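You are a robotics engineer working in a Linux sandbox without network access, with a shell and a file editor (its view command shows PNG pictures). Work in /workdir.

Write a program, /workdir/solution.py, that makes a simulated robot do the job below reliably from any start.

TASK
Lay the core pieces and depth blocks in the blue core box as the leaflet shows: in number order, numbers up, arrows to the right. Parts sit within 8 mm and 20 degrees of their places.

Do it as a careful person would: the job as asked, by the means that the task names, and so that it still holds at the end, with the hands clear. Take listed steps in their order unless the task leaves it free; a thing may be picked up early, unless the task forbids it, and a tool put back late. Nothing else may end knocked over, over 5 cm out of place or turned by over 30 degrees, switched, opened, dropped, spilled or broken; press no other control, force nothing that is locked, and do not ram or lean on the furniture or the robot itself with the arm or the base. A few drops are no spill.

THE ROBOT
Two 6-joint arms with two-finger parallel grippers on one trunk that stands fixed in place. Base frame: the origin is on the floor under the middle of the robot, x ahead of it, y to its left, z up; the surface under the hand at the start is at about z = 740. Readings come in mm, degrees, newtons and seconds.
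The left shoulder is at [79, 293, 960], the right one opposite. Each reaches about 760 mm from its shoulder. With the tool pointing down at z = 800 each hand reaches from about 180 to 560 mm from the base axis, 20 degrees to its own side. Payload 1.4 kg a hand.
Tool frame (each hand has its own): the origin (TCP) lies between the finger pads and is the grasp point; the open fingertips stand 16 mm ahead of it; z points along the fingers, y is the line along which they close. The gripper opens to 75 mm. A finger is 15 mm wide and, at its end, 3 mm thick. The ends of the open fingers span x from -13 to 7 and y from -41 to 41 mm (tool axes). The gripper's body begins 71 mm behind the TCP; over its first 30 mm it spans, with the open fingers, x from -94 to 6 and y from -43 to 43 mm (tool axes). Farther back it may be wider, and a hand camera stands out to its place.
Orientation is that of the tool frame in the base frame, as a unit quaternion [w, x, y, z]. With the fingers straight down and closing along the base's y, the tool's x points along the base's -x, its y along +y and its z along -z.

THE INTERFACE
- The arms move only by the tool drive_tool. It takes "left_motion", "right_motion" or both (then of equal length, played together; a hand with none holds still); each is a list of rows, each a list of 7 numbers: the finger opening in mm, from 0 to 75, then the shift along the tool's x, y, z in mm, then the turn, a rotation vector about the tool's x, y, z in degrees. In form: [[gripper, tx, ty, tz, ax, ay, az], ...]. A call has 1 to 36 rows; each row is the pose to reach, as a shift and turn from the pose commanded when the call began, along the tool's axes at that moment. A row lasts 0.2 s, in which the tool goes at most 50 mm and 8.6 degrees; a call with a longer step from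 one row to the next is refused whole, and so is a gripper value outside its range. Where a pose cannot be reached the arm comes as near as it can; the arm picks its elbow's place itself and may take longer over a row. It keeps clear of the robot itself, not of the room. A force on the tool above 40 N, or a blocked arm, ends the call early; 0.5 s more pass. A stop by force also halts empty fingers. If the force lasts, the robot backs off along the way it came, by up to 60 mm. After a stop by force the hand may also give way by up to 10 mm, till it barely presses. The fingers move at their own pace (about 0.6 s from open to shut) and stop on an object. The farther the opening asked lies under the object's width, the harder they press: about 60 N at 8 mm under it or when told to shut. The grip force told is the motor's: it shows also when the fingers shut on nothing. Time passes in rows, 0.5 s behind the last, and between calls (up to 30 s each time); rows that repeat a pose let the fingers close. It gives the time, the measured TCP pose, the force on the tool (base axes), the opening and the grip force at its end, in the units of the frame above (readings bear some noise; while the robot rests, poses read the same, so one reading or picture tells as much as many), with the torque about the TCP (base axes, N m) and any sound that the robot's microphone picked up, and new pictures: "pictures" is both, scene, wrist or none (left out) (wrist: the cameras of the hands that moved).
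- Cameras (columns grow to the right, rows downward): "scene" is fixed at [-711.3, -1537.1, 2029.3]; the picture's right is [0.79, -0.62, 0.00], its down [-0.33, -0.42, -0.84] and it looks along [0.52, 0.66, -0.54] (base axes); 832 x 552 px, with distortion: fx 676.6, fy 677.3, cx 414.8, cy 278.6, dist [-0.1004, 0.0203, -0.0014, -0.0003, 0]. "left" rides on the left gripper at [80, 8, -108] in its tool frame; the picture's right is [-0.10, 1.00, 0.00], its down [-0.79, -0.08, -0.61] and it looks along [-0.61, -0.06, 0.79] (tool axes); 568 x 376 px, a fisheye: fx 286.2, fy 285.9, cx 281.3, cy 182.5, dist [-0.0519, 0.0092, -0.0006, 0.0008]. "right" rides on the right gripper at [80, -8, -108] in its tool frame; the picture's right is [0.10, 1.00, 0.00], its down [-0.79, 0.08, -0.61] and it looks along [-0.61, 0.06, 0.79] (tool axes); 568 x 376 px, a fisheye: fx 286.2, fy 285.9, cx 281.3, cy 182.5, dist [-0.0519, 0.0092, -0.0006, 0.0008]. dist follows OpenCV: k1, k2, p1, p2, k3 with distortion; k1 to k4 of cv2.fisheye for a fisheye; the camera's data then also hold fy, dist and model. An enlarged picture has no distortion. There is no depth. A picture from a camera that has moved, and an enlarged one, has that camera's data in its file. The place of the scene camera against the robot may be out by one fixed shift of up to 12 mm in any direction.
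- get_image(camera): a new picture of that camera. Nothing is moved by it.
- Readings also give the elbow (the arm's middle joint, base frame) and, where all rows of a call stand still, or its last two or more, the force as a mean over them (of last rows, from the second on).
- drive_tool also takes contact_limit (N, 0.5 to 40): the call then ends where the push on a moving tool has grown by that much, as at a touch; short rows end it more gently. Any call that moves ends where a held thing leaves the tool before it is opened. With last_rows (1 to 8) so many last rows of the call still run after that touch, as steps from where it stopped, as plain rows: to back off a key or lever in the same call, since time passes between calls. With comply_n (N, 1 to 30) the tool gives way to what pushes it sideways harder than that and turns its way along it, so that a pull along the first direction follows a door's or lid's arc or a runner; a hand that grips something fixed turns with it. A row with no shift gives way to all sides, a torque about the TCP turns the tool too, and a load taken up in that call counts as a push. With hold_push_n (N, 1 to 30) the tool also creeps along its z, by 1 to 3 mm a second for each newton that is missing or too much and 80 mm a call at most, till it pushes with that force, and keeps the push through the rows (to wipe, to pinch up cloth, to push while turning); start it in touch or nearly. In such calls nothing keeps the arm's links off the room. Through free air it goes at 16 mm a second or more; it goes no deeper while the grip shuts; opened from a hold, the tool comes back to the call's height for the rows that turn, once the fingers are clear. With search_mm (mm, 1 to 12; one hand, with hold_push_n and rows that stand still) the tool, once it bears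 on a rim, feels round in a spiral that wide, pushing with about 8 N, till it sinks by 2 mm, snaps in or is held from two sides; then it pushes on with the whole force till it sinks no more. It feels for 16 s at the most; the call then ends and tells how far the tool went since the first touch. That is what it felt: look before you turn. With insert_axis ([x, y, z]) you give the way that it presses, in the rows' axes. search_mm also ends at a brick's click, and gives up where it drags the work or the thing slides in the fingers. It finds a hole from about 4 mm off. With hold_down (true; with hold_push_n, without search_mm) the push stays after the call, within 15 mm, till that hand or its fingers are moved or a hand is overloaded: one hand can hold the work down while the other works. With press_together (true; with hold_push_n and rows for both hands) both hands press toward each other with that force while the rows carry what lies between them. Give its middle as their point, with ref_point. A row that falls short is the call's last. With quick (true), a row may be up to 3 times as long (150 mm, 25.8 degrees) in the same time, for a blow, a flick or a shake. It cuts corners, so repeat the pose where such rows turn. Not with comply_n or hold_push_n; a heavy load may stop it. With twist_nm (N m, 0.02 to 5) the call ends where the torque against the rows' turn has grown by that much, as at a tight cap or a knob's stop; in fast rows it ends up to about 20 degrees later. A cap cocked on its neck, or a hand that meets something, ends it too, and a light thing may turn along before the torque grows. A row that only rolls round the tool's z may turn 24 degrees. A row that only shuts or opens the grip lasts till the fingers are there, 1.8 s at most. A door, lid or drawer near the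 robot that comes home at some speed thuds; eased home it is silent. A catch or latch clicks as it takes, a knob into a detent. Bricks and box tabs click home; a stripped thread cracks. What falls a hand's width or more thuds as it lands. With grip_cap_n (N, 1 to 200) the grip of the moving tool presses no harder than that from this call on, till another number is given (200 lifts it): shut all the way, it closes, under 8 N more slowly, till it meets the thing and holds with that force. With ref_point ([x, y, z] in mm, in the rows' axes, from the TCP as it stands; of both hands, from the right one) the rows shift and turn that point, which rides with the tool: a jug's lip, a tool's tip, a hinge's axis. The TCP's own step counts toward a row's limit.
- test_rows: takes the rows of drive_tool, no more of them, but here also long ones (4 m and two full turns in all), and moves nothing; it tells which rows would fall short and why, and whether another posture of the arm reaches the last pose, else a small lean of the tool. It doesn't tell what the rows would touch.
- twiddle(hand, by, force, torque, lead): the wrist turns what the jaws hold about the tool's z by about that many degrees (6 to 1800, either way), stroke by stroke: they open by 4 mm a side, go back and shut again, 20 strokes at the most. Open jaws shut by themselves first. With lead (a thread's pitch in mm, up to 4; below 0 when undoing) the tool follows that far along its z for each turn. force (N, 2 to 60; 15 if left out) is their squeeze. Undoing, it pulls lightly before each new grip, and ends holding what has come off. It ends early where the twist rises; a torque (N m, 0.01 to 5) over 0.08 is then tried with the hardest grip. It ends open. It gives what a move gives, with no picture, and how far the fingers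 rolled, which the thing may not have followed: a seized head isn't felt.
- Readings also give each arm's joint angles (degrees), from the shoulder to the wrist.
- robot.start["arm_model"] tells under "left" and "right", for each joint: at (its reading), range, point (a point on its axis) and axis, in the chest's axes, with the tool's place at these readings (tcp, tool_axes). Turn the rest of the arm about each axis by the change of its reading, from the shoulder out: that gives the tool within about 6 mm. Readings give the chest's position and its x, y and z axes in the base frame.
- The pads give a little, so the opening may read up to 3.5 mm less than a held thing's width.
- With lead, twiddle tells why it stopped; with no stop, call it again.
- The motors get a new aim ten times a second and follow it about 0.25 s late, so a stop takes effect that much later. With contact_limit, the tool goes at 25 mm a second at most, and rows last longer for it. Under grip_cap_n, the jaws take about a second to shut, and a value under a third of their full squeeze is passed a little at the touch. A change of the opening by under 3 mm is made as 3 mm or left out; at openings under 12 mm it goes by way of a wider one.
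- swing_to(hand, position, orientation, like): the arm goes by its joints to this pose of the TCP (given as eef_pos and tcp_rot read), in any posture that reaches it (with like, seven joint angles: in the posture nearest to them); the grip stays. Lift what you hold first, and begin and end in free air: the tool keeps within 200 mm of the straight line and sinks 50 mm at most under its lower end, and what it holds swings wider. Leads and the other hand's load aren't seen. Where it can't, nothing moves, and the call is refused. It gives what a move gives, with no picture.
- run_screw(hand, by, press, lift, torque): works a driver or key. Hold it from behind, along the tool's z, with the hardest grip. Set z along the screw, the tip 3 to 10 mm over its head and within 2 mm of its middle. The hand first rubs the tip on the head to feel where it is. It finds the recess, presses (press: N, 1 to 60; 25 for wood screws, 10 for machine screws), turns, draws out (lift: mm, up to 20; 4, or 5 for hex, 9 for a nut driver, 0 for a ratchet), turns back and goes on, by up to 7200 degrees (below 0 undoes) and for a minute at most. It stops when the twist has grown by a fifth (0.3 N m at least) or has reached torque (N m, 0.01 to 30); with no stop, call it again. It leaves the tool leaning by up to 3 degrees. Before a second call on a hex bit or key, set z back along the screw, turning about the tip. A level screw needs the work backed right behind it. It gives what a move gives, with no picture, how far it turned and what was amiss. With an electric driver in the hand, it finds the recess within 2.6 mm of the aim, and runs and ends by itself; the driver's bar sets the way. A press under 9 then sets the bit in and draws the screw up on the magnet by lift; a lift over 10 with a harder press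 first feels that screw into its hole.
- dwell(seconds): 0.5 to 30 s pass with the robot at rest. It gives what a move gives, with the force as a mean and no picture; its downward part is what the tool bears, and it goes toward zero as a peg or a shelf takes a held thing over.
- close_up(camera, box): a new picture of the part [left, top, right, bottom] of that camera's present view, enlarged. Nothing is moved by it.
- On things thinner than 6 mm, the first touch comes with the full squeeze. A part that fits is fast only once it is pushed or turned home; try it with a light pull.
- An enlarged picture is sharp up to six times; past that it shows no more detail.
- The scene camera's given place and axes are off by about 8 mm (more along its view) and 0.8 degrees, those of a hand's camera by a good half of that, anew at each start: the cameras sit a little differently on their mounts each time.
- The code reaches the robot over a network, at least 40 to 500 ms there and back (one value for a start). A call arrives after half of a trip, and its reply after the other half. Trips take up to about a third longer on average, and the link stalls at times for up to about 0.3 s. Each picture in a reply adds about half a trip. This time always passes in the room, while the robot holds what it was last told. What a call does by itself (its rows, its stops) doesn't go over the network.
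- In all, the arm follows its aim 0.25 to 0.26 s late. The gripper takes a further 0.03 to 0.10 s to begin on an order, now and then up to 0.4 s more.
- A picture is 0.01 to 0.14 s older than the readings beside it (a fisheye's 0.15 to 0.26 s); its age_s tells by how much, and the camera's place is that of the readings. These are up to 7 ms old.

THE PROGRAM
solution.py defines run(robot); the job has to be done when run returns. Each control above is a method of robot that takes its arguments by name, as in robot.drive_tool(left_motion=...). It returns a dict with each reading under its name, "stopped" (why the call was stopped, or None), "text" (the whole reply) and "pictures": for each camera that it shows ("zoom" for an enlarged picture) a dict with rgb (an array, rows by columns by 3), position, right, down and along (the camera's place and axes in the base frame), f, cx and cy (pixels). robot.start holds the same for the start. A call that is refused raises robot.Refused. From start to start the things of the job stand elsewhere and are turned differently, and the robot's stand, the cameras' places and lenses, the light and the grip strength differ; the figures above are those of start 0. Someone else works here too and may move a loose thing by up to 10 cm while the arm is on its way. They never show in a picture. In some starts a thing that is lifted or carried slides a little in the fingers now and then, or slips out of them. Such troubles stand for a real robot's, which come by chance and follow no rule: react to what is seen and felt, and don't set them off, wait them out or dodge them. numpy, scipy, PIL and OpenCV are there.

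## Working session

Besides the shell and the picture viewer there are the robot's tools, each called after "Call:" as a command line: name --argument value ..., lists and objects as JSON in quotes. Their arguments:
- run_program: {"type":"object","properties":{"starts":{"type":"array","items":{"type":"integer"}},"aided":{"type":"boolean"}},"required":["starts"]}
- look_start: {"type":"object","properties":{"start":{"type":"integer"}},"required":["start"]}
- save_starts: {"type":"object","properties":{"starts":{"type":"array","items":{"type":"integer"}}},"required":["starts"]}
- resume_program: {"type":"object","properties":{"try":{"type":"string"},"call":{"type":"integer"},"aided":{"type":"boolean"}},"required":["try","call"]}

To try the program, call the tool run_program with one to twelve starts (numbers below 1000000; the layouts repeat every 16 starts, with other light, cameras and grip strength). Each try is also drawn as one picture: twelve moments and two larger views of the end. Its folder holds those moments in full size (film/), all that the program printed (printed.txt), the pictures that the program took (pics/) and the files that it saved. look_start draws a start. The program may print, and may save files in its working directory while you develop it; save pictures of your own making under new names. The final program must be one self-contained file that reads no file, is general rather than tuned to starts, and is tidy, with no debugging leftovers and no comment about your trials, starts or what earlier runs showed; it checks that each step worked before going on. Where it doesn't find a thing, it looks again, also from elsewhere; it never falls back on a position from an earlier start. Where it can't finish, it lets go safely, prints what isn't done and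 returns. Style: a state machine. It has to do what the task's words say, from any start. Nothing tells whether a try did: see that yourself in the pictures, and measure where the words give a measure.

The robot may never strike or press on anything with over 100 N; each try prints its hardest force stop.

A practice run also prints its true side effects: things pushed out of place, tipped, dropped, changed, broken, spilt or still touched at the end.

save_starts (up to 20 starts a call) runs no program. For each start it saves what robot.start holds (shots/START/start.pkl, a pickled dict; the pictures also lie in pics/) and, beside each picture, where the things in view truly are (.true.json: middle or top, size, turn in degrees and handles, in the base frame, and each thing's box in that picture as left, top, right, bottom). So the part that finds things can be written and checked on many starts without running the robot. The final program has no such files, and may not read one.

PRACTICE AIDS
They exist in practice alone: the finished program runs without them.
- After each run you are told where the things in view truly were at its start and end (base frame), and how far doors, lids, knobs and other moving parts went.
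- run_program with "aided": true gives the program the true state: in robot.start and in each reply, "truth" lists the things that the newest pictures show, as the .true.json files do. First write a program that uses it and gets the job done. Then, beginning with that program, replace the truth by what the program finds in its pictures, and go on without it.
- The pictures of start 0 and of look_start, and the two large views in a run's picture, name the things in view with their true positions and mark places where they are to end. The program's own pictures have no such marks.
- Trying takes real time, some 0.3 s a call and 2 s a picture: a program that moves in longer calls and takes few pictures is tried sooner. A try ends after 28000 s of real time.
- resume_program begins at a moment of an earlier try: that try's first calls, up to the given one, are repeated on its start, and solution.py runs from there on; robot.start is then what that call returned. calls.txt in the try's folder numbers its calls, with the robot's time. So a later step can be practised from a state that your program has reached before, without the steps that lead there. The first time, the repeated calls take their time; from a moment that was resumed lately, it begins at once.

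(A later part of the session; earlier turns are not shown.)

```bash
cd /workdir; cat src/7_parts.py
```

```text
# ----------------------------------------------------------------------- parts in view

# How far a part may be from a guess, as shifts and turns in its own frame.
SEATED = np.array([8, 2, 0.6, 20, 0.6, 1.5])
SEATED_BLOCK = np.array([8, 2, 1, 12, 4, 6])
LYING = np.array([8, 8, 8, 20, 12, 12])
HELD = np.array([4, 1.5, 2.5, 10, 6, 1.5])
HALF_TURN = turned(z=180)
LEGIBLE = 0.76
THERE = 0.65
WELL_FITTED = 0.78
BLOCK_ATTITUDES = [turned(x=roll) for roll in (0, 45, -45)] + [turned(y=90)]


def correlation(patch, shown, template):
    """The normed cross-correlation with the template at each shift, over the shown pixels only."""
    ones = np.ones_like(template)
    count, patch_sum, patch_squares, template_sum, template_squares, products = (
        cv2.matchTemplate(image, kernel, cv2.TM_CCORR)
        for image, kernel in ((shown, ones), (patch, ones), (patch ** 2, ones),
                              (shown, template), (shown, template ** 2), (patch, template)))
    count = count.clip(1)
    spreads = (patch_squares - patch_sum ** 2 / count) * (template_squares - template_sum ** 2 / count)
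    return (products - patch_sum * template_sum / count) / np.sqrt(spreads.clip(1.0))


@dataclass
class Sighting:
    score: float
    part: Part
    pose: np.ndarray
    holder: Holder = None
    read: bool = False

    @property
    def merit(self):
        """The score, raised where the mark was read and where the part lies in a channel."""
        return self.score + (self.score > THERE) * (0.15 * self.read + 0.06 * (self.holder is not None))


def best_of(sightings):
    return max(sightings, key=attrgetter("merit"))


class Finder:
    """Finds and measures parts in one located view."""

    def __init__(self, view, holders, parts):
        self.view, self.holders, self.parts = view, holders, parts
        self.grey = view.image.mean(-1)

    def obstacles(self, part):
        return self.holders + [other for other in self.parts if other is not part and other.known]

    def exposure(self, part, where):
        """The share of the part that the view would show, and the share of that in its colour."""
        points = apply(where, part.surface)
        weights = dot(part.areas @ where[:3, :3].T, unit(self.view.eye - points))
        points, weights = points[weights > 0], weights[weights > 0]
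        seen = weights * self.view.sees(points, self.obstacles(part))
        coloured = lookup(self.view.showing(part.material), self.view.project(points))
        return seen.sum() / weights.sum(), seen @ coloured / max(seen.sum(), 1)

    def read_mark(self, part, where, slide, roll):
        """Seek the mark near that pose; gives the likeness, or None if it is out of sight, and the pose."""
        height, width = part.template.shape
        sway = 4 if part.is_block else round(np.radians(roll) * RADIUS)
        flat = grid(np.arange(width + 4 * slide) - width / 2 - 2 * slide + 0.5,
                    np.arange(height + 4 * sway) - height / 2 - 2 * sway + 0.5) / 2
        skin = part.skin(flat)
        outward = np.array([0, 0, 1.0]) if part.is_block else skin * (0, 1, 1) / RADIUS
        pixels = self.view.project(apply(where, skin))
        facing = dot(outward, unit(local(where, self.view.eye) - skin)) > 0.2
        shown = (facing & (lookup(self.view.free, pixels) > 0.99)).astype(np.float32)
        patch = lookup(self.grey, pixels)
        patch = (patch - blurred(patch * shown, 14) / (blurred(shown, 14) + 1e-6)) * shown
        template = part.template - blurred(part.template, 14)
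        likeness = correlation(patch, shown, template)
        in_sight = cv2.matchTemplate(shown, abs(part.template) / abs(part.template).sum(), cv2.TM_CCORR)
        likeness[in_sight < 0.8] = 0
        row, column = np.unravel_index(likeness.argmax(), likeness.shape)
        along, across = column / 2 - slide, row / 2 - sway
        if likeness[row, column] > 0.6:
            change = shifted(along, across) if part.is_block else shifted(along) @ turned(-np.degrees(across / RADIUS))
            return likeness[row, column], where @ change
        ink = apply(where, part.skin(grid((-10, 0, 10), (-6, 6)).reshape(-1, 2) * (0.5 if part.is_block else 1.0)))
        blank = norm(patch) < 0.085 * norm(shown)
        hidden = (in_sight[2 * sway, 2 * slide] < (0.6 if blank else 0.97)
                  or not self.view.sees(ink, self.obstacles(part)).all())
        return None if hidden else likeness[row, column], where

    def fit(self, part, guess, spread, start=None, reaches=(5, 3, 2)):
        """The pose near the guess at which the part's edges meet those of the picture, and how well."""
        view, obstacles = self.view, self.obstacles(part)
        where = guess if start is None else start
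        for reach in reaches:
            points, tangents = view.edges(part, where, obstacles, with_mark=True)
            pixels, normals, found = view.match_edges(points, tangents, reach)
            points, pixels, normals = local(where, points[found]), pixels[found], normals[found]
            for _ in range(3):
                misses, slopes = view.misfit(apply(where, points), pixels, normals)
                rows = twist_rows(points, slopes @ where[:3, :3], 0)
                weights = trust(misses, reach) / reach ** 2
                change = np.linalg.solve(rows.T @ (rows * weights[:, None]) + np.diag(spread ** -2.0),
                                         rows.T @ (weights * misses) - twist(inv(guess) @ where) / spread ** 2)
                where = where @ pose(change[:3], change[3:])
        points, tangents = view.edges(part, where, obstacles)
        return where, view.agreement(points, tangents) * min(1, len(points) / 25)

    def nearest_seat(self, part, where, play=0.0):
        """The holder and the seated pose, up to play off the channel's middle, that would look like this pose."""
        for holder in self.holders:
            eye, inside = local(holder.pose, self.view.eye), inv(holder.pose) @ where
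            along, across, _ = eye + (inside[:3, 3] - eye) * (eye[2] - holder.seat) / (eye[2] - inside[2, 3])
            channel = min(holder.channels, key=lambda y: abs(y - across))
            if (abs(channel - across) < 14 and abs(inside[2, 3] - holder.seat) < 14 and abs(inside[0, 0]) > 0.96
                    and abs(along) + part.length / 2 < holder.half_length + 5):
                seat = holder.seat_pose(np.clip(across, channel - play, channel + play), along)
                seat = seat @ turned(z=0 if inside[0, 0] > 0 else 180)
                return holder, seat @ turned(angle_about(seat[:3, 0], seat[:3, 2], where[:3, 2]))
        return None, None

    def fit_seated(self, part, guess):
        """The best agreement, pose and holder for the part seated in the channel near the guess."""
        best = (0, guess, None)
        for play in (3, 0):
            holder, seat = self.nearest_seat(part, guess, play)
            if holder is not None and best[0] < WELL_FITTED:
                spread = SEATED_BLOCK if part.is_block else SEATED
                where, agreement = self.fit(part, seat, spread, self.read_mark(part, seat, 3, 15)[1])
                best = max(best, (agreement, where, holder), key=itemgetter(0))
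        return best

    def judge(self, part, where, agreement, holder=None):
        """Weigh edges, colour and mark into a score; over THERE the part is there."""
        shown, coloured = self.exposure(part, where)
        likeness = self.read_mark(part, where, 2, 6)[0]
        shape_alone = holder is None and likeness is None
        score = min(agreement, 2 * shown + 0.1, coloured + (0 if shape_alone else 0.35))
        if likeness is not None:
            score = min(score + 0.12, (score + 2 * likeness) / 2.9) if likeness > LEGIBLE else 0
        return Sighting(score, part, where, holder, likeness is not None)

    def measure(self, part, guess, may_be_loose=True):
        """The best sighting of a part that lies near the guess."""
        guess = self.read_mark(part, guess, 8, 30)[1]
        agreement, where, holder = self.fit_seated(part, guess)
        if may_be_loose and agreement < WELL_FITTED:
            loose, loose_agreement = self.fit(part, guess, LYING, reaches=(7, 5, 3, 2))
            agreement, where, holder = max((agreement, where, holder), self.fit_seated(part, loose), key=itemgetter(0))
            # Nothing floats: a part that is parallel to a channel and close over it lies in it.
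            askew = holder is None or norm(np.cross(loose[:3, 0], holder.pose[:3, 0])) > 0.08
            if askew and loose_agreement > agreement + 0.12:
                agreement, where, holder = loose_agreement, loose, None
        return self.judge(part, where, agreement, holder)

    def gaps(self, part, poses):
        """By pose, how far the part floats over all else; below zero where it sinks into something."""
        points = apply(poses, part.surface[::2])
        return np.min([body.distance(points).min(-1) for body in self.obstacles(part)]
                      + [points[..., 2].min(-1) - TABLE], 0)

    def measure_leaning(self, sighting):
        """The sighting or, if it is of a loose part, the best one among slopes at which the part would rest."""
        if sighting.holder is not None and sighting.score > THERE:
            return sighting
        part, middle = sighting.part, sighting.pose[:3, 3]
        across = unit(np.cross((0, 0, 1), sighting.pose[:3, 0]))
        depths = pose(np.outer(np.arange(40, -50, -2), unit(middle - self.view.eye)))
        sightings = [sighting]
        for slope in (0, 12, -12, 24, -24, 36, -36):
            poses = depths @ pose(middle, slope * across) @ pose(-middle) @ sighting.pose
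            sightings.append(self.measure(part, poses[(self.gaps(part, poses) > -1).argmax()]))
        for other in sightings:
            gap = self.gaps(part, other.pose)
            other.score -= max(0, (gap - 3) / 100, (-gap - 3) / 40)
        return best_of(sightings)

    def measure_held(self, part, tool, guess):
        """The best sighting of the part between the fingers; it may have sunk, slid or, seldom, swung there."""
        best = Sighting(0, part, guess)
        for swing, slide, sink in product((0, 12, -12, 25, -25, 40, -40), (0, 14, 40), (0, 3, 6)):
            turn = tool @ shifted(z=PAD + sink) @ turned(y=swing) @ shifted(z=-PAD) @ inv(tool)
            where, agreement = self.fit(part, self.read_mark(part, turn @ guess, slide, 25)[1], HELD)
            read = (self.read_mark(part, where, 2, 6)[0] or 0) > LEGIBLE
            score = min(agreement, self.exposure(part, where)[1] + 0.35) + (0.1 if read else -0.1) - abs(swing) / 500
            if score > best.score + 0.03:
                best = Sighting(score, part, where, read=read)
            if best.score > WELL_FITTED + 0.1:
                break
        return best

    def confirm(self, part):
        """Measure the part that the view was taken for; if it is not where it was, it is lost."""
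        sighting = self.measure_leaning(self.measure(part, part.pose))
        if sighting.score > THERE:
            self.accept(sighting)
            part.guessed = not sighting.read
        else:
            part.put(None)

    def track(self, part):
        """Bring another part up to date where the view shows it well. Tells whether it may still be there."""
        shown, coloured = self.exposure(part, part.pose)
        distance = norm(part.pose[:3, 3] - self.view.eye)
        if shown < 0.45:
            return True
        if coloured < 0.3 or distance > 320 or part.holder is None:
            return coloured >= 0.3
        sighting = self.measure(part, part.pose, may_be_loose=False)
        if sighting.read and sighting.score > THERE:
            self.accept(sighting)
        return sighting.score > THERE or shown < 0.75 or distance > 260

    def accept(self, sighting):
        sighting.part.put(sighting.pose, sighting.holder)
        sighting.part.last_seen = sighting.pose[:3, 3]
        sighting.part.sighted_in = self.view
        sighting.part.guessed &= not sighting.read

    def covering(self, part, poses, evidence, thinning=1):
        """By pose, the sum of the evidence over the part's image, and the size of that image."""
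        points = apply(poses, part.surface[::thinning])
        areas = part.areas[::thinning] @ poses[..., :3, :3].swapaxes(-1, -2)
        rays = self.view.eye - points
        weights = dot(areas, rays).clip(0) / dot(rays, rays) ** 1.5
        return dot(weights, lookup(evidence, self.view.project(points))), weights.sum(-1)

    def cover(self, part, evidence, seed, attitude):
        """The pose of that attitude near the seed in which the part best covers the evidence, and how well."""
        best = np.r_[seed, 0]
        for shift, turn, thinning in ((18, np.arange(-180, 180, 15), 3), (6, np.arange(-12, 13, 4), 1),
                                      (2, np.arange(-3, 4, 1.5), 1)):
            shifts = np.linspace(-shift, shift, 5)
            trials = best + grid(shifts, shifts, [0], turn).reshape(-1, 4)
            poses = pose(trials[:, :3], trials[:, 3:] * (0, 0, 1)) @ attitude
            scores, sizes = self.covering(part, poses, evidence, thinning)
            best = trials[scores.argmax()]
        return poses[scores.argmax()], scores.max() / sizes[scores.argmax()]

    def tumble(self, part, evidence, seed):
        """Poses near the seed, of any attitude but borne by what lies below, in which the part covers the evidence."""
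        steps = np.arange(-90, 91, 3.0)
        cells = grid(seed[0] + steps, seed[1] + steps, TABLE + np.arange(0, 108, 3.0))
        solid = np.min([body.distance(cells, 2.0) for body in self.obstacles(part)], 0) < 1
        relief = np.where(solid, cells[..., 2], TABLE).max(-1).astype(np.float32)
        chance = np.random.default_rng(0)
        trials = pose(seed + chance.normal(0, 12, (4000, 1, 3)), chance.uniform(-180, 180, (4000, 1, 3)))
        for kept, step in ((120, 6), (90, 5), (60, 4), (40, 3), (40, 2), (40, 0)):
            points = apply(trials, part.surface)
            below = lookup(relief, (points[..., :2] - cells[0, 0, 0, :2]) / 3)
            trials[..., 2, 3] -= (points[..., 2] - below).min(-1)
            scores = self.covering(part, trials, evidence)[0]
            poses = trials[np.arange(len(trials)), scores.argmax(1)][np.argsort(-scores.max(1))[:kept]]
            changes = step * chance.normal(0, 1, (2, kept, 24, 3))
            trials = poses[:, None] @ pose(changes[0], 3 * changes[1])
        return poses

    def measure_turns(self, part, where):
        """The best sighting among the poses in which the part would have much the same outline."""
        rolls = range(0, 360, 90 if part.is_block else 30)
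        return best_of(self.measure(part, where @ turn @ turned(roll))
                       for turn in (np.eye(4), HALF_TURN) for roll in rolls)

    def match_shape(self, part, evidence, seed):
        """The best sighting near the seed of a part that may lie any way, with its mark out of sight."""
        attitudes = BLOCK_ATTITUDES if part.is_block else [np.eye(4)]
        level = self.measure_leaning(best_of(self.measure_turns(part, self.cover(part, evidence, seed, attitude)[0])
                                             for attitude in attitudes))
        if level.merit > 0.85:
            return level
        tumbled = best_of(self.measure(part, guess) for guess in self.tumble(part, evidence, seed))
        return best_of([level, self.measure_leaning(self.measure_turns(part, tumbled.pose))])

    def stands_out(self, part, where, evidence):
        """Whether the part at that pose is near, in plain view and has other colours all round it."""
        shape = np.zeros_like(evidence)
        self.view.paint(shape, apply(where, part.corners), 1)
        ring = cv2.dilate(shape, np.ones((27, 27))) > cv2.dilate(shape, np.ones((9, 9)))
        return (norm(where[:3, 3] - self.view.eye) < 300 and self.exposure(part, where)[0] > 0.75
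                and evidence[ring].mean() < -0.25)

    def identify(self, sought, evidence, seed, thorough):
        """The best sighting near the seed of a sought part, all of one material; if thorough, also by shape."""
        first = sought[0]
        where, covered = self.cover(first, evidence, seed, np.eye(4))
        if covered < 0.1:
            return None
        seats = [self.nearest_seat(first, shifted(*where[:3, 3] - holder.pose[:3, 3]) @ holder.pose)[1]
                 for holder in self.holders]
        starts = [where] + [seat for seat in seats if seat is not None][:1]
        readings = [(*self.read_mark(part, start @ turn, 8 if part.is_block else 45, 70), part)
                    for part in sought for start in starts for turn in (np.eye(4), HALF_TURN)]
        likeness, guess, part = max(readings, key=lambda reading: reading[0] or 0)
        best = self.measure_leaning(self.measure(part, guess)) if (likeness or 0) > 0.68 else None
        if best is not None and best.read and best.score > THERE:
            return best
        missing = [part for part in sought if part.pose is None]
        if not (thorough and missing):
            return None
        best = best_of(self.match_shape(part, evidence, seed) for part in missing)
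        sure = best.read or (best.score > 0.72 and self.stands_out(best.part, best.pose, evidence)
                             and abs(self.gaps(best.part, best.pose)) < 6)
        return best if sure and best.score > THERE else None

    def adopt(self, sighting, sought):
        """Accept what a search has found; a guess gives way to a reading of the same spot, but not to a guess."""
        rivals = [part for part in sought if part is not sighting.part and part.pose is not None
                  and norm(part.pose[:3, 3] - sighting.pose[:3, 3]) < 35]
        if sighting.read or not rivals:
            for part in rivals:
                part.put(None)
            sighting.part.guessed = True
            self.accept(sighting)

    def search(self, thorough):
        """Look all over the view for the parts whose place is not known, or only guessed."""
        view = self.view
        over_table = view.over_table(self.holders)
        for material in dict.fromkeys(part.material for part in self.parts if not part.known):
            tried = []
            while len(tried) < 8:
                sought = [part for part in self.parts if not part.known and part.material == material]
                unclaimed = over_table.copy()
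                for part in self.parts:
                    if part.known and part.material == material:
                        view.paint(unclaimed, apply(part.pose, part.corners), 0)
                coloured = filled(view.showing(material) * view.free) * unclaimed
                density, places = view.from_above(coloured, TABLE + 32, 3.0)
                density = blurred(density, 4) - 0.8 * blurred(density, 14)
                density[norm(places - view.eye, axis=-1) > 0.7 * SIGHT] = 0
                for seed in tried:
                    density[norm(places - seed, axis=-1) < 35] = 0
                if not sought or density.max() < 0.35:
                    break
                tried.append(places[np.unravel_index(density.argmax(), density.shape)])
                evidence = blurred((2 * coloured - 1) * view.free, 2)
                for height in (26, 60) if thorough else (26,):
                    share = (view.eye[2] - TABLE - height) / (view.eye[2] - tried[-1][2])
                    sighting = self.identify(sought, evidence, view.eye + (tried[-1] - view.eye) * share, thorough)
                    if sighting is not None:
                        self.adopt(sighting, sought)
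                        break
```

```bash
cd /workdir; cat src/6_world.py src/9_job.py
```

```text
# ------------------------------------------------------------- arms, box and trays in view

FITS = 0.55


@dataclass
class Fit:
    """The filter's state after a view, and the share of edges that agree for each holder in it, nearest first."""

    shares: dict
    state: np.ndarray
    covariance: np.ndarray

    @property
    def worst(self):
        return min(self.shares.values(), default=1)

    def below(self, share):
        return [holder for holder in self.shares if self.shares[holder] < share]


class Site:
    """A Kalman filter over both arms' errors and the places of the box and the trays.

    Its last six numbers are the drift of the hand that looks: what the error model misses there.
    """

    DRIFT_SPREAD = np.array([1.2, 1.2, 1.2, 0.25, 0.25, 0.25])
    WANDER = np.r_[np.full(34, 0.01), np.tile((0.14, 0.14, 0.022), 3), np.zeros(6)]

    def __init__(self, arms):
        self.arms = arms
        self.box = core_box()
        self.holders = [self.box, tray(), tray()]
        self.slots = {arm: np.arange(17) + 17 * i for i, arm in enumerate(arms)}
        self.slots.update({holder: np.arange(3) + 34 + 3 * i for i, holder in enumerate(self.holders)})
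        self.drift_slots = np.arange(43, 49)
        self.outline_stages = [(self.outline_matches, reach) for reach in (70, 50, 35, 25, 15, 8)]
        self.forget()

    def forget(self):
        """Start afresh; the holders keep their poses, as obstacles, till they are placed again."""
        self.state = np.r_[Arm.ERROR_MEAN, Arm.ERROR_MEAN, np.zeros(15)]
        self.covariance = np.diag(np.r_[Arm.ERROR_SPREAD, Arm.ERROR_SPREAD, np.ones(9), self.DRIFT_SPREAD] ** 2)
        self.placed = []
        for arm in self.arms:
            arm.knows_fingers = False

    @property
    def found(self):
        return [holder for holder in self.holders if holder.pose is not None]

    def adopt(self, state, view):
        """Set the arms, the holders and the view as the state has them."""
        for arm in self.arms:
            arm.error = state[self.slots[arm]]
        for holder in self.placed:
            x, y, yaw = state[self.slots[holder]]
            holder.pose = pose((x, y, TABLE), (0, 0, yaw))
        arm, drift = view.arm, state[self.drift_slots]
        tool = arm.tool_at(view.angles, arm.error)
        arm.drift = pose(tool[:3, 3] + drift[:3], drift[3:]) @ pose(-tool[:3, 3])
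        view.pose = arm.drift @ tool @ arm.camera_mount(arm.error)

    def solve(self, view, state, prior, matches, reach, lenient=False):
        """The state and covariance that best explain the matches (holder, points, pixels, normals).

        Matches that miss by much count for little, unless the fit is a lenient one.
        """
        arm, (mean, information) = view.arm, prior
        cameras = [arm.tool_at(view.angles, error) @ arm.camera_mount(error)
                   for error in arm.error + np.vstack([np.zeros(17), np.eye(17) * 0.01])]
        camera_rows = np.array([difference(camera, cameras[0]) for camera in cameras[1:]]) / 0.01
        pivot = arm.tool_at(view.angles, arm.error)[:3, 3]
        matches = [(holder, local(holder.pose, points), *rest) for holder, points, *rest in matches]
        for _ in range(4):
            hessian, gradient = information.copy(), information @ (mean - state)
            for holder, points, pixels, normals in matches:
                points = apply(holder.pose, points)
                misses, slopes = view.misfit(points, pixels, normals)
                rows = np.zeros((len(points), len(state)))
                rows[:, self.slots[arm]] = -twist_rows(points, slopes, view.eye) @ camera_rows.T
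                rows[:, self.drift_slots] = -twist_rows(points, slopes, pivot)
                rows[:, self.slots[holder]] = twist_rows(points, slopes, holder.pose[:3, 3])[:, [0, 1, 5]]
                weights = trust(misses, reach * (4 if lenient else 1)) / reach ** 2
                hessian += rows.T @ (rows * weights[:, None])
                gradient += rows.T @ (weights * misses)
            state = state + np.linalg.solve(hessian, gradient)
            self.adopt(state, view)
        return state, inv(hessian)

    def spot(self, view, holder):
        """Search the whole view for the holder; gives its rough x, y and yaw, or None."""
        if holder is self.box:
            inside = view.showing("box") - view.showing("table")
            outside = 1 - 2 * view.showing("box")
        else:
            inside = view.showing("tray") - view.showing("table", "box")
            outside = 2 * view.showing("table", "box") - 1
        step = 5.0
        (inside, places), (outside, _) = (view.from_above(image, TABLE + 20, step) for image in (inside, outside))
        cells = grid(np.arange(-50, 51) * step, np.arange(-50, 51) * step, [0])[:, :, 0]
        best = (0.45, None)
        for yaw in RIGHTWARD + np.arange(-40, 41, 5):
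            beyond = (abs(local(turned(z=yaw), cells)[..., :2]) - holder.high[:2]).max(-1)
            score = sum(cv2.filter2D(image, -1, (kernel / kernel.sum()).astype(np.float32),
                                     borderType=cv2.BORDER_CONSTANT)
                        for image, kernel in ((inside, beyond < 0), (outside, (beyond > 0) & (beyond < 30)))) / 2
            if holder is not self.box:
                side = 1 if holder is self.holders[1] else -1
                score[places[..., 1] * side < 100] = 0
            cell = np.unravel_index(score.argmax(), score.shape)
            if score[cell] > best[0]:
                best = (score[cell], np.r_[places[cell][:2], yaw])
        return best[1]

    def corner_matches(self, view, holder, place):
        """Matches that put the holder's corners where a holder at that place has them."""
        corners = np.repeat(grid((-1, 1), (-1, 1), [0]).reshape(-1, 3) * holder.high + (0, 0, 20), 8, 0)
        corners = apply(pose((*place[:2], TABLE), (0, 0, place[2])), corners)
        return holder, corners, view.project(corners), np.tile(np.eye(2), (16, 1))

    def outline_matches(self, view, holder, obstacles, reach):
        points, tangents = view.edges(holder, holder.pose, obstacles)
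        beside = unit(np.cross(tangents, points - view.eye)) * 0.5
        left, right = (holder.hides(view.eye, 2 * (points + side) - view.eye) for side in (beside, -beside))
        points, tangents = points[left != right], (tangents * np.where(left, -1, 1)[:, None])[left != right]
        if holder is self.box:
            contents = np.zeros_like(view.free)
            view.paint(contents, apply(holder.pose, holder.corners * 0.8), 1)
            region = largest_hull(view.showing("box"), contents)
        else:
            region = 1 - view.showing("table", "box")
        pixels, normals, found = view.match_outline(points, tangents, region, reach)
        return holder, points[found], pixels[found], normals[found]

    def edge_matches(self, view, holder, obstacles, reach):
        points, tangents = view.edges(holder, holder.pose, obstacles)
        pixels, normals, found = view.match_edges(points, tangents, reach)
        return holder, points[found], pixels[found], normals[found]

    def attempt(self, view, parts, holders, doubts=0.0, stages=(), place=None):
        """One fit of the view to these holders, with doubts added to the state's spread.

        The stages are coarse ones to begin with; a place is where the first holder was spotted.
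        """
        state = self.state.copy()
        if place is not None and doubts[self.slots[holders[0]]].any():
            state[self.slots[holders[0]]] = place
        prior = state, inv(self.covariance + np.diag(self.WANDER ** 2 + doubts ** 2))
        self.adopt(state, view)
        if place is not None:
            state, _ = self.solve(view, state, prior, [self.corner_matches(view, holders[0], place)], 60, True)
        obstacles = self.found + [part for part in parts if part.pose is not None]
        for matcher, reach in [*stages] + [(self.edge_matches, reach) for reach in (6, 4, 2)]:
            matches = [matcher(view, holder, obstacles, reach) for holder in holders]
            state, covariance = self.solve(view, state, prior, matches, reach, matcher == self.outline_matches)
        edges = {holder: view.edges(holder, holder.pose, obstacles) for holder in holders}
        weights = {holder: ((260 / norm(edges[holder][0] - view.eye, axis=1)) ** 2).sum() for holder in holders}
        shown = sorted((holder for holder in holders if weights[holder] > 150), key=weights.get, reverse=True)
        return Fit({holder: view.agreement(*edges[holder]) for holder in shown}, state, covariance)

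    def best_fit(self, view, parts, holders):
        """A fit as the filter has it or, if clearly better, with the hand and the holders a little off."""
        fit = self.attempt(view, parts, holders)
        for stages in ([(self.edge_matches, reach) for reach in (20, 13, 9)], self.outline_stages):
            if fit.below(0.7):
                doubts = np.r_[np.zeros(43), 3 * self.DRIFT_SPREAD]
                for holder in fit.below(0.7):
                    doubts[self.slots[holder]] = (3, 3, 1)
                retry = self.attempt(view, parts, holders, doubts, stages)
                if sum(retry.shares.values()) > sum(fit.shares.values()) + 0.08:
                    fit = retry
        return fit

    def locate(self, view, parts):
        """Fit the view to the holders and learn from it. Gives whether that worked, and those that are astray."""
        fit = self.best_fit(view, parts, self.placed)
        astray = fit.below(FITS)
        if astray and next(iter(fit.shares)) not in astray:
            fit = self.best_fit(view, parts, [holder for holder in self.placed if holder not in astray])
        return self.conclude(view, fit), astray

    def discover(self, view, holder, parts, moved):
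        """Find the holder in a view that shows most of it, however wrong the arm is read."""
        self.adopt(self.state, view)
        place = self.spot(view, holder)
        if place is None:
            return False
        placed, before, doubts = list(self.placed), holder.pose, np.zeros(49)
        if moved or holder not in placed:
            doubts[self.slots[holder]] = (60, 60, 15)
        self.placed += [holder] * (holder not in placed)
        fit = self.attempt(view, parts, [holder], doubts, self.outline_stages, place)
        fit.shares.setdefault(holder, 0)
        if fit.worst < FITS:
            self.placed, holder.pose = placed, before
        return self.conclude(view, fit)

    def conclude(self, view, fit):
        """Keep a fit that agrees with the picture; tells whether it did."""
        fitted = fit.worst >= FITS
        self.adopt(fit.state if fitted else self.state, view)
        if fitted:
            self.state[:43], self.covariance[:43, :43] = fit.state[:43], fit.covariance[:43, :43]
        return fitted

    def learn_fingers(self, view):
        """Learn from the fingertips in the view how the camera sits on the hand."""
        arm, pixels = view.arm, view.fingertips()
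        if pixels is None:
            return

        def expected(state):
            seen = local(arm.camera_mount(state[self.slots[arm]]), arm.fingertips())
            return (view.focal * seen[:, :2] / seen[:, 2:] + view.centre).ravel()

        state = self.state
        for _ in range(3):
            rows = np.array([expected(state + 0.01 * change) - expected(state) for change in np.eye(49)]).T / 0.01
            gain = self.covariance @ rows.T @ inv(rows @ self.covariance @ rows.T + 0.4 ** 2 * np.eye(4))
            state = self.state + gain @ (pixels.ravel() - expected(state) + rows @ (state - self.state))
        if norm(state[self.slots[arm]][11:14]) < 24:
            self.state, self.covariance = state, self.covariance - gain @ rows @ self.covariance
            self.adopt(state, view)
            arm.knows_fingers = True


# ----------------------------------------------------------------------------- the job

TOUCH = 14.0
PUSH = 25.0
OVER_END_WALL = 31.0
TRIES_PER_PART = 30
# Shift and turn up to which a part counts as in its place: when just laid, and later on.
WELL_LAID = (5.2, 10.0)
IN_PLACE = (6.2, 15.0)


def halves(holder):
    """The middles of the holder's two halves, at the height of the parts."""
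    return apply(holder.pose, np.array([(60, 0, 25.0), (-60, 0, 25.0)]))


def backed_off(tool):
    """The pose from which leaning fingers slip round a part, and to which they leave it, without rubbing it."""
    closing = tool[:3, 1]
    return pose(22 * unit((0, 0, 1) - closing[2] * closing)) @ tool


class State(Enum):
    SURVEY = auto()
    CHOOSE = auto()
    RELOCATE = auto()
    SEARCH = auto()
    APPROACH = auto()
    GRASP = auto()
    CARRY = auto()
    DIVERT = auto()
    LOWER = auto()
    SHIFT = auto()
    RELEASE = auto()
    INSPECT = auto()
    FINISH = auto()
    DONE = auto()


class Job:
    """The state machine: each state is the method of its name, which gives the next state."""

    def __init__(self, robot):
        self.robot = robot
        self.arms = [Arm(robot, "left"), Arm(robot, "right")]
        self.site = Site(self.arms)
        self.parts = [Part(*entry) for entry in LEAFLET]
        self.planner = Planner(self.site, self.parts)
        self.tries = dict.fromkeys(self.parts, 0)
        self.laid, self.doubted = set(), set()
        self.located, self.astray, self.relocations = True, [], 0
        self.inspected = False
        self.part = None
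        self.move = None
        self.holding = False
        self.setbacks = 0
        self.berth = None

    def run(self):
        state, refusals = State.SURVEY, 0
        while state is not State.DONE:
            try:
                state = getattr(self, state.name.lower())()
            except self.robot.Refused as refusal:
                print(f"A call was refused: {refusal}")
                refusals += 1
                if refusals > 8:
                    return self.report()
                state = State.FINISH if refusals > 5 else State.DIVERT if self.holding else state

    # Moving and looking.

    def travel_height(self):
        tops = [apply(part.pose, part.corners)[:, 2].max() for part in self.parts
                if part.pose is not None and not (self.holding and part is self.part)]
        return max(tops + [TABLE + 60]) + 58

    def travel(self, arm, tool):
        """Go there; if something stops the arm, try a higher way. Tells whether it arrived."""
        for higher in (0, 30, 60):
            if arm.travel(tool, self.travel_height() + higher):
                return True
            if self.holding and not self.has_part():
                break
        return False

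    def park(self, arm):
        """Bring the arm to its side of the table, unless it is there. Tells whether it is out of the way."""
        rest = pose((250, 490 * arm.sign, TABLE + 220)) @ turned(z=35 * arm.sign) @ DOWN
        if norm(difference(rest, arm.tool)[:3]) > 50:
< truncated lines 319-368 >
...anted is None or wanted.sighted_in is view

    # What is known of the parts.

    def worth_trying(self):
        return [part for part in self.parts if self.tries[part] < TRIES_PER_PART]

    def unsure(self):
        return [part for part in self.worth_trying() if part.pose is None or part in self.doubted]

    def offset(self, part):
        """Shift and turn of the part from its place in the leaflet, in the box's axes."""
        return twist(inv(self.site.box.seat_pose(ROWS[part.row], part.along)) @ part.pose)

    def is_home(self, part):
        if part.pose is None:
            return False
        shift, turn = IN_PLACE if part in self.laid or self.tries[part] > 5 else WELL_LAID
        offset = self.offset(part)
        return norm(offset[:3]) < shift and norm(offset[3:]) < turn

    def lies_at(self, part, target, holder):
        """Whether the part is seated so near the target that it need not leave its channel."""
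        return (part.holder is holder and norm(part.pose[:3, 3] - target[:3, 3]) < 15
                and part.pose[:3, 0] @ target[:3, 0] > 0.95)

    # The part in hand.

    def has_part(self):
        return abs(self.move.arm.gap - self.move.width + 1) < 6

    def reached(self, tool, tolerance):
        """Whether the tool has got to that pose; if not, plans avoid the pose from now on."""
        arm = self.move.arm
        miss = difference(tool, arm.tool)
        if max(norm(miss[:3]), norm(miss[3:])) > tolerance:
            self.planner.failures[arm].append(tool)
            return False
        return True

    def withdraw(self):
        """Rise from the part with open fingers, and see how it lies."""
        arm = self.move.arm
        arm.move(backed_off(arm.tool), shifted(z=HOVER - 22) @ backed_off(arm.tool), step=12)
        self.look(arm, self.part)
        return State.CHOOSE

    def dropped(self):
        """The part has left the fingers somewhere under the hand."""
        print(f"The {self.part.name} slipped out of the hand.")
        arm = self.move.arm
        self.holding = False
        self.part.put(None)
        self.part.last_seen = arm.tool[:3, 3]
        arm.set_fingers(self.move.width + 2 * RELEASE_PLAY)
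        return State.CHOOSE

    def set_back(self):
        """Something went amiss with the part in hand: try once more, then put it down elsewhere."""
        self.setbacks += 1
        return State.DIVERT if self.setbacks % 2 == 0 else State.CARRY

    def set_down(self, tool):
        """Slide the part along just over its seat, pushing back a neighbour that lies too near, and seat it."""
        arm = self.move.arm
        arm.move(shifted(z=2) @ tool, tool, contact_limit=PUSH)
        arm.settle(tool, 1.2, contact_limit=TOUCH)
        self.reached(tool, 6)
        return State.RELEASE

    def release_tool(self, where):
        """The tool's pose for letting the part go there."""
        tool = where @ self.move.grip
        return shifted(z=self.planner.headroom(self.part, tool, self.move.width)) @ tool

    def report(self):
        undone = [part.name for part in self.parts if not self.is_home(part)]
        print("Not in place: " + ", ".join(undone) if undone else "All parts lie in the box as the leaflet shows.")

    # What to move next.

    def best_move(self, part, homeward):
        return (self.planner.plan(part, part.pose, homeward)
                or self.planner.plan(part, part.pose, homeward, slack=SLACK))

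    def next_move(self, waiting):
        """The first waiting part with its move, or what has to be moved before it."""
        planner, box, part = self.planner, self.site.box, waiting[0]
        home = planner.home(part)
        if not self.lies_at(part, home, box) and planner.berth(part, home, box, True) is None:
            # A stranger goes first; between two rightful neighbours, the later one makes room.
            blockers = planner.touching(part, home) or [part]
            blocker = min(blockers, key=lambda other: (self.is_home(other), other.along < part.along))
            return blocker, self.best_move(blocker, False)
        if part.row == len(ROWS) - 1:
            # The last free channel is about to be filled: what needs it as a resting place goes first.
            for later in waiting[1:]:
                move = planner.plan(later, later.pose)
                if move is not None and (later.holder is box or not move.final) and lean_of(later.pose) < 12:
                    move = planner.plan(later, later.pose, False)
                    if move is not None and move.cost < 30:
                        return later, move
        move = self.best_move(part, True)
        loose = [other for other in planner.touching(part, part.pose) if other.holder is None]
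        return (loose[0], self.best_move(loose[0], False)) if move is None and loose else (part, move)

    # The states.

    def survey(self):
        """Find the box and the trays, and learn how each camera sits on its hand."""
        site = self.site
        site.placed.clear()
        if not self.laid:
            site.forget()
        for arm, own_tray in zip(self.arms, site.holders[1:]):
            if not self.find_holder([arm], site.box, np.array([420, 30 * arm.sign])):
                return State.FINISH
            for along in (30, 0, 60):
                point = apply(site.box.pose, np.array([-along * arm.sign, -10, 15.0]))[0]
                if not arm.knows_fingers and self.go_to_see([arm], point, 270, (0,), 32):
                    site.locate(self.take_view(arm), self.parts)
                    site.learn_fingers(View(arm, arm.picture(FINGERTIPS)))
            if not self.find_holder([arm], own_tray, np.array([420, 340 * arm.sign])):
                return State.FINISH
            for point in halves(own_tray):
                if self.go_to_see([arm], point, 230, (90, -90)):
                    self.look(arm)
        return State.CHOOSE

    def choose(self):
        """Take up the first part of the leaflet that is not in its place, or what is in its way."""
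        if self.astray:
            return State.RELOCATE
        if self.unsure():
            return State.SEARCH
        self.laid = {part for part in self.parts if self.is_home(part)}
        waiting = [part for part in self.worth_trying() if part not in self.laid]
        if not waiting:
            return State.FINISH if self.inspected else State.INSPECT
        self.inspected = False
        self.tries[waiting[0]] += 1
        if self.tries[waiting[0]] == TRIES_PER_PART // 2:
            return State.SURVEY
        self.part, self.move = self.next_move(waiting)
        if self.move is None:
            self.doubted.add(self.part)
            return State.CHOOSE
        return State.APPROACH

    def relocate(self):
        """Find the holders again that no longer show where they were; if that has not helped, start afresh."""
        astray, self.astray = self.astray, []
        self.relocations += 1
        if self.relocations % 2 == 0 and not self.holding:
            return State.SURVEY if self.relocations < 12 else State.FINISH
        for holder in astray:
            self.find_holder([self.move.arm] if self.holding else self.arms, holder, holder.pose[:2, 3], moved=True)
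        return self.set_back() if self.holding else State.CHOOSE

    def search(self):
        """Look for a doubted or lost part where it was last, then farther and farther from there."""
        part, doubted = self.unsure()[0], set(self.doubted)
        if part.last_seen is None:
            trays = sorted(self.site.holders[1:], key=lambda tray: sum(other.holder is tray for other in self.parts))
            likely = [point for tray in trays for point in halves(tray)]
        else:
            likely = [np.r_[part.last_seen[:2], TABLE + 25]]
        spots = grid((240, 360, 480, 600), np.arange(-600, 601, 150), [TABLE + 25]).reshape(-1, 3)
        stops = [(point, headings) for headings in ((90, -90), (0,)) for point in likely]
        stops += [(spot, (0, 90, -90)) for spot in sorted(spots, key=lambda spot: norm(spot - likely[0]))]
        for point, headings in stops:
            arm = self.go_to_see(self.arms, point, 230, headings)
            found = arm is not None and self.look(arm, part)
            self.doubted &= doubted
            if found or not self.located:
                self.tries[part] += not found
                return State.CHOOSE
        self.tries[part] += TRIES_PER_PART // 2
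        return State.SURVEY

    def approach(self):
        """Hover over the part and see that it still lies as planned for."""
        part, move, arm = self.part, self.move, self.move.arm
        expected, was_home = part.pose, self.is_home(part)
        plays = np.array([7, 5.5, 4.5, RELEASE_PLAY])
        clear = [min(1, self.planner.clearance(part, expected @ move.grip, move.width + 2 * play)) for play in plays]
        arm.opening = move.width + 2 * plays[np.argmax(clear >= np.max(clear) - 0.2)]
        if not self.go(arm, shifted(z=HOVER) @ expected @ move.grip):
            self.planner.failures[arm].append(expected @ move.grip)
            return State.CHOOSE
        if not self.look(arm, part):
            return State.CHOOSE
        change = difference(part.pose, expected)
        as_planned = norm(change[:3]) < 8 and norm(change[3:]) < 7 and self.is_home(part) == was_home
        return State.GRASP if as_planned else State.CHOOSE

    def grasp(self):
        """Go down round the part, shut the fingers, and check that it is between them."""
        part, move, arm = self.part, self.move, self.move.arm
        tool = part.pose @ move.grip
        arm.move(shifted(z=21) @ backed_off(tool), backed_off(tool), tool, contact_limit=TOUCH)
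        if norm(difference(tool, arm.tool)[:3]) < 6:
            arm.settle(tool, contact_limit=TOUCH)
        if self.reached(tool, 4):
            opening = arm.opening
            arm.set_fingers(0)
            if self.has_part():
                self.holding, self.setbacks, part.guessed = True, 0, False
                slip = twist(inv(tool) @ arm.tool)
                move.grip = move.grip @ pose(slip[:3] * (1, 0, 1), slip[3:] * (1, 1, 0))
                return State.SHIFT if self.lies_at(part, move.target, move.holder) else State.CARRY
            self.planner.failures[arm].append(tool)
            arm.set_fingers(opening)
        return self.withdraw()

    def carry(self):
        """Bring the part over its channel, and measure it in the fingers and its neighbours below."""
        part, move, arm = self.part, self.move, self.move.arm
        self.go(arm, shifted(z=HOVER) @ move.target @ move.grip)
        for _ in range(3):
            if not self.has_part():
                return self.dropped()
            measured = self.look(arm, part)
            possible = self.planner.adapt(part, move)
            self.berth = self.planner.berth(part, move.target, move.holder, move.final)
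            if self.setbacks >= 6:
                self.berth = self.berth or Berth(move.target, move.target, move.target)
                return State.LOWER
            if not self.located:
                return State.RELOCATE
            if self.berth is None or not possible:
                self.setbacks += 1
                return State.DIVERT
            hover = shifted(z=HOVER) @ self.berth.entry @ move.grip
            miss = difference(hover, arm.tool)
            if measured and norm(miss[:3]) < 20 and norm(miss[3:]) < 7:
                return State.LOWER
            arm.move(shifted(z=12) @ hover, hover)
        return self.set_back() if move.final else State.LOWER

    def divert(self):
        """Choose a free channel for the part in hand instead of the place that it was meant for."""
        move, part = self.move, self.part
        self.doubted |= set(self.planner.touching(part, move.target))
        self.planner.shunned.append(move.target[:3, 3])
        self.move = self.planner.plan(part, move.arm.tool @ inv(move.grip), False, move, SLACK) or move
        return State.CARRY

    def lower(self):
        """Let the part down clear of its neighbour and of the end wall, then slide it to its place."""
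        arm = self.move.arm
        final = self.release_tool(self.berth.final)
        entry, passage = (shifted(*where[:3, 3] - self.berth.final[:3, 3]) @ final
                          for where in (self.berth.entry, self.berth.passage))
        legs = [([shifted(z=HOVER - 6) @ entry, shifted(z=3) @ entry], TOUCH)]
        if norm(entry - passage) > 0.5:
            over_wall = shifted(z=OVER_END_WALL)
            legs = [([shifted(z=HOVER - 6) @ entry, over_wall @ entry], TOUCH), ([over_wall @ passage], PUSH),
                    ([shifted(z=3) @ passage], TOUCH)]
        for waypoints, limit in legs:
            arm.move(*waypoints, contact_limit=limit)
            if not self.has_part():
                return self.dropped()
            if difference(waypoints[-1], arm.tool)[2] < -5:
                return self.set_back() if self.setbacks < 6 else State.RELEASE
        return self.set_down(final)

    def shift(self):
        """Slide or roll the part without taking it out of its channel."""
        arm, target = self.move.arm, self.move.target
        self.berth = Berth(target, target, target)
        final = self.release_tool(target)
        arm.move(shifted(z=5) @ arm.tool, shifted(z=5) @ final, contact_limit=PUSH)
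        return self.set_down(final) if self.has_part() else self.dropped()

    def release(self):
        """Let go; the part counts as doubtful till it is seen again."""
        part, move, arm = self.part, self.move, self.move.arm
        arm.set_fingers(move.width + 2 * RELEASE_PLAY)
        part.put(self.berth.final, move.holder)
        part.last_seen = part.pose[:3, 3]
        self.holding, self.relocations = False, 0
        self.planner.shunned.clear()
        self.doubted.add(part)
        return self.withdraw()

    def inspect(self):
        """See every part once more; one that does not show in its place is looked at more closely."""
        self.doubted = set(self.parts)
        for along in (-115, 0, 115):
            arm = self.go_to_see(self.arms, apply(self.site.box.pose, np.array([along, 0, 30.0]))[0], 230, (90, -90))
            if arm is not None:
                self.look(arm)
        self.inspected = True
        return State.CHOOSE

    def finish(self):
        """Set down what may still be in the hand, take the arms away, and tell how things stand."""
        if self.holding:
            arm = self.move.arm
            height = (arm.tool @ inv(self.move.grip))[2, 3] - TABLE - RADIUS
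            arm.move(shifted(z=-height) @ arm.tool, contact_limit=TOUCH)
            arm.set_fingers(self.move.width + 2 * RELEASE_PLAY)
            self.holding = False
            self.part.put(None)
        for arm in self.arms:
            self.park(arm)
        self.report()
        return State.DONE


def run(robot):
    Job(robot).run()
```

```bash
cd /workdir; cat dev/sv.py dev/sv2.py dev/sv4.py dev/b16.py; ls runs; nproc
```

```text
"""Replay the survey of a run from its saved pictures."""
from dv import *
import os
from multiprocessing import Pool
class R: pass
def replay(run):
    n=int(run.split('start')[1]);r=R();r.start=pickle.load(open('/workdir/shots/%d/start.pkl'%(n%16),'rb'))
    if os.path.exists(f'/workdir/runs/{run}/start.pkl'): r.start=pickle.load(open(f'/workdir/runs/{run}/start.pkl','rb'))
    elif os.path.exists(f'/workdir/runs/{run}/log.pkl'): r.start=pickle.load(open(f'/workdir/runs/{run}/log.pkl','rb'))[0][2]
    elif os.path.exists('/workdir/shots/%d/start.pkl'%n): r.start=pickle.load(open('/workdir/shots/%d/start.pkl'%n,'rb'))
    job=Job(r);fs=sorted(glob.glob(f'/workdir/runs/{run}/pics/*_zoom.png'));views=[]
    def pic(box):
        f=fs.pop(0);d=json.load(open(f[:-3]+'json'));d['rgb']=cv2.imread(f)[...,::-1].copy();return d
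    for a in job.arms: a.picture=pic
    job.go_to_see=lambda arms,*a,**k:arms[0]
    tv=job.take_view
    def tv2(arm): v=tv(arm);views.append(v);return v
    job.take_view=tv2
    job.survey();return job,views
def runs(pat='0[12]*'):
    seen={}
    for d in sorted(glob.glob('/workdir/runs/'+pat)):
        b=os.path.basename(d)
        if b>='013': seen[b.split('start')[1]]=b
    return list(seen.values())
def one(run):
    t=time.time()
    try: job,views=replay(run)
    except Exception as e: return run+' ERR '+repr(e)
    best={}
    for p in job.parts:
        if p.pose is None: continue
        ex=[Finder(v,job.site.found,job.parts).exposure(p,p.pose) for v in views if v in views[3:5]+views[-2:]]
        ex=[c for s,c in ex if s>.6];best[p.mark]=min(ex) if ex else 1
    return '%s n=%d missing %s low %s %.0fs'%(run,len(views),[p.mark for p in job.parts if not p.known],{k:round(float(c),2) for k,c in best.items() if c<.6},time.time()-t)
if __name__=='__main__':
    with Pool(2) as P:
        for l in P.imap(one,runs(*sys.argv[1:])): print(l,flush=True)
from sv import *
def scan(job,views):
    for p in job.parts:
        if p.known: continue
        best=(0,None)
        for v in views:
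            f=Finder(v,job.site.found,job.parts)
            for h in job.site.holders[1:]:
                for ch in h.channels:
                    for T in (np.eye(4),HALF_TURN):
                        l,w=f.read_mark(p,h.seat_pose(ch,0)@T,100,20)
                        if (l or 0)>.7:
                            a,w,hh=f.fit_seated(p,w)
                            if a+l>best[0]: best=(a+l,w,hh)
        if best[1] is not None: p.put(best[1],best[2]);p.guessed=False
        print(p.mark,round(best[0],2),end='; ')
def one(run):
    job,views=replay(run);k=[i for i,v in enumerate(views) if v.arm.side=='right'][0]
    views=views[k-2:k]+views[-2:];scan(job,views);out=[]
    for v in views:
        f=Finder(v,job.site.found,job.parts);rgb=blurred(v.rgb,1.2);S={}
        allp=np.zeros_like(v.free)
        for p in job.parts:
            if p.pose is None: continue
            v.paint(allp,apply(p.pose,p.corners*1.1),1) if (local(v.pose,apply(p.pose,p.corners))[:,2]>20).all() else None
            P=apply(p.pose,p.surface);N=unit(p.areas@p.pose[:3,:3].T);ok=(dot(N,unit(v.eye-P))>.35)&v.sees(P,f.obstacles(p))&(norm(P-v.eye,axis=1)<340)
            # away from the ink
            h,w=p.template.shape;q=p.surface;across=q[:,1] if p.is_block else RADIUS*np.arctan2(q[:,1],q[:,2])
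            ink=lookup(blurred(abs(p.template),2),np.c_[q[:,0]*2+w/2-.5,across*2+h/2-.5])*(q[:,2]>10)
            ok&=(ink<.04)&(abs(q[:,0])<p.length/2-2+30*(abs(unit(p.areas)[:,0])>.5))
            if ok.sum(): S.setdefault(p.material,[]).append(np.c_[lookup(rgb,v.project(P[ok])),N[ok,2]])
        for h in job.site.found:
            g=grid(np.arange(-h.half_length+4,h.half_length-4,5),np.arange(min(h.channels)-30,max(h.channels)+30,3),[h.seat-RADIUS+12]).reshape(-1,3);P=apply(h.pose,g);u=v.project(P)
            ok=(lookup(v.free*(1-allp),u)>.99)&(norm(P-v.eye,axis=1)<340)
            if ok.sum(): S.setdefault(h.colour,[]).append(np.c_[lookup(rgb,u[ok]),np.ones(ok.sum())])
        P=grid(np.arange(190,600,6.),np.arange(-650,650,6.),[TABLE]).reshape(-1,3)
        ok=np.min([h.distance(P+(0,0,3),30.) for h in job.site.found],0)>12
        P=P[ok&(norm(P-v.eye,axis=1)<380)];P=P[v.sees(P,job.site.found)];u=v.project(P);u=u[lookup(allp,u)<.01];S['table']=[np.c_[lookup(rgb,u),np.ones(len(u))]]
        out.append((run,v.arm.side,v.rgb,{k:np.vstack(x) for k,x in S.items()}))
    return out
if __name__=='__main__':
    with Pool(2) as P: D=[x for o in P.imap(one,runs()) for x in o]
    pickle.dump(D,open('/tmp/colours.pkl','wb'));print(len(D))
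from dv import *
from itertools import product as pr
D=pickle.load(open('/tmp/colours.pkl','rb'));M=list(COLOURS);rng=np.random.default_rng(0)
V=[]
for run,side,im,S in D:
    S={k:x[rng.permutation(len(x))[:250]] for k,x in S.items() if len(x)>=25};V.append((run[4:]+side[0],np.median(S['table'][:,:3],0),S))
def model(knee,soft):
    ex=lambda v:np.minimum(v,knee)-soft*np.log(1-((v-knee)/soft).clip(0))+8
    co=lambda l:np.minimum(np.minimum(l-8,knee)+soft*(1-np.exp(-(l-8-knee).clip(0)/soft)),255)
    C={}
    for m in M:
        ch=[];tp=[]
        for _,t,S in V:
            if m not in S: continue
            x=S[m][:,:3];L=np.log(ex(x)/ex(t));ok=x.max(1)<235
            if ok.sum()>10: ch.append(np.median(L[ok]-L[ok].mean(1,keepdims=True),0))
            if ok.mean()>.9: tp.append(np.percentile(L.mean(1),[8,92]))
        C[m]=np.median(ch,0),np.percentile(np.array(tp)[:,0],20),np.percentile(np.array(tp)[:,1],70)
    return ex,co,C
def shades(v):
    l=np.log(v+8);return np.stack([l[...,0]-l[...,1],l[...,2]-l[...,1],l.mean(-1)],-1)
def ev(f,verbose=False):
    R={m:[] for m in M};FP={}
    for name,t,S in V:
        for m,x in S.items():
            ok=f(x[:,:3],t);R[m].append((ok[:,M.index(m)].mean(),name))
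            for j,o in enumerate(M):
                if o!=m: FP.setdefault((m,o),[]).append(ok[:,j].mean())
    s=' '.join('%s %.2f/%.2f'%(m[:4],min(R[m])[0],np.mean([r[0] for r in R[m]])) for m in M)
    fp=' '.join('%s>%s %.2f/%.2f'%(a[:4],b[:4],np.mean(v),max(v)) for (a,b),v in FP.items() if np.mean(v)>.06 or max(v)>.45)
    return s+'\n     '+fp
def old(x,t):
    def sh(v):
        l=np.log(np.minimum(v,170)-96*np.log(1-((v-170)/96).clip(0))+8);return np.stack([l[...,0]-l[...,1],l[...,2]-l[...,1],l.mean(-1)],-1)
    d=norm((sh(x)[:,None]-sh(t)-np.array(list(COLOURS.values())))*(1,1,.11),axis=-1);return d<=d.min(1,keepdims=True)
def new(knee,soft,w,margin,n=9):
    ex,co,C=model(knee,soft)
    def f(x,t):
        P=np.array([[shades(co(ex(t)*np.exp(C[m][0]+s))) for s in np.linspace(C[m][1],C[m][2],n)] for m in M])
        d=norm((shades(x)[:,None,None]-P)*(1,1,w),axis=-1).min(-1);return d<=d.min(1,keepdims=True)+margin
    f.C=C;return f
if __name__=='__main__':
    print('old',ev(old))
    for a in [(170,96,.3,0),(150,120,.3,0),(130,150,.3,0),(130,190,.3,0),(170,130,.3,0),(130,150,.6,0),(130,150,.3,.02),(130,150,.3,.04)]: print(a,ev(new(*a)))
    np.set_printoptions(precision=2);print(*new(130,150,.3,0).C.items(),sep='\n')
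from dv import *
fs=sorted(glob.glob(f'../runs/{sys.argv[1]}/pics/*_zoom.png'));ims=[]
pal=np.array([(60,110,60),(160,80,20),(130,130,130),(60,160,210),(50,50,150),(255,255,255),(40,40,40),(0,255,0),(0,255,255),(0,128,255),(255,150,255)],np.uint8)
for i in map(int,sys.argv[2:]):
    im=cv2.imread(fs[i]);lab=classify(im[...,::-1]);a=np.hstack([im,pal[lab]]);cv2.putText(a,fs[i][-12:-9],(5,25),0,.8,(0,0,255),2);ims.append(cv2.resize(a,None,fx=.7,fy=.7,interpolation=cv2.INTER_AREA))
mont(ims,2)
002_start2
003_start2
004_start0
005_start0
006_start0
007_start0
007_start14
007_start3
008_start6
009_start0
009_start6
010_start0
011_start0
011_start2
011_start6
011_start7
012_start2
012_start6
013_start17
013_start18
013_start20
013_start21
014_start21
014_start24
014_start25
014_start26
014_start27
014_start28
015_start26
017_start19
017_start26
017_start29
017_start30
017_start31
018_start32
018_start38
018_start42
019_start33
019_start39
019_start44
020_start33
021_start50
021_start52
021_start53
021_start56
021_start57
021_start59
022_start33
022_start39
022_start45
022_start51
023_start200
023_start201
023_start202
023_start203
023_start204
024_start205
024_start206
024_start207
024_start208
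024_start209
024_start210
2
```

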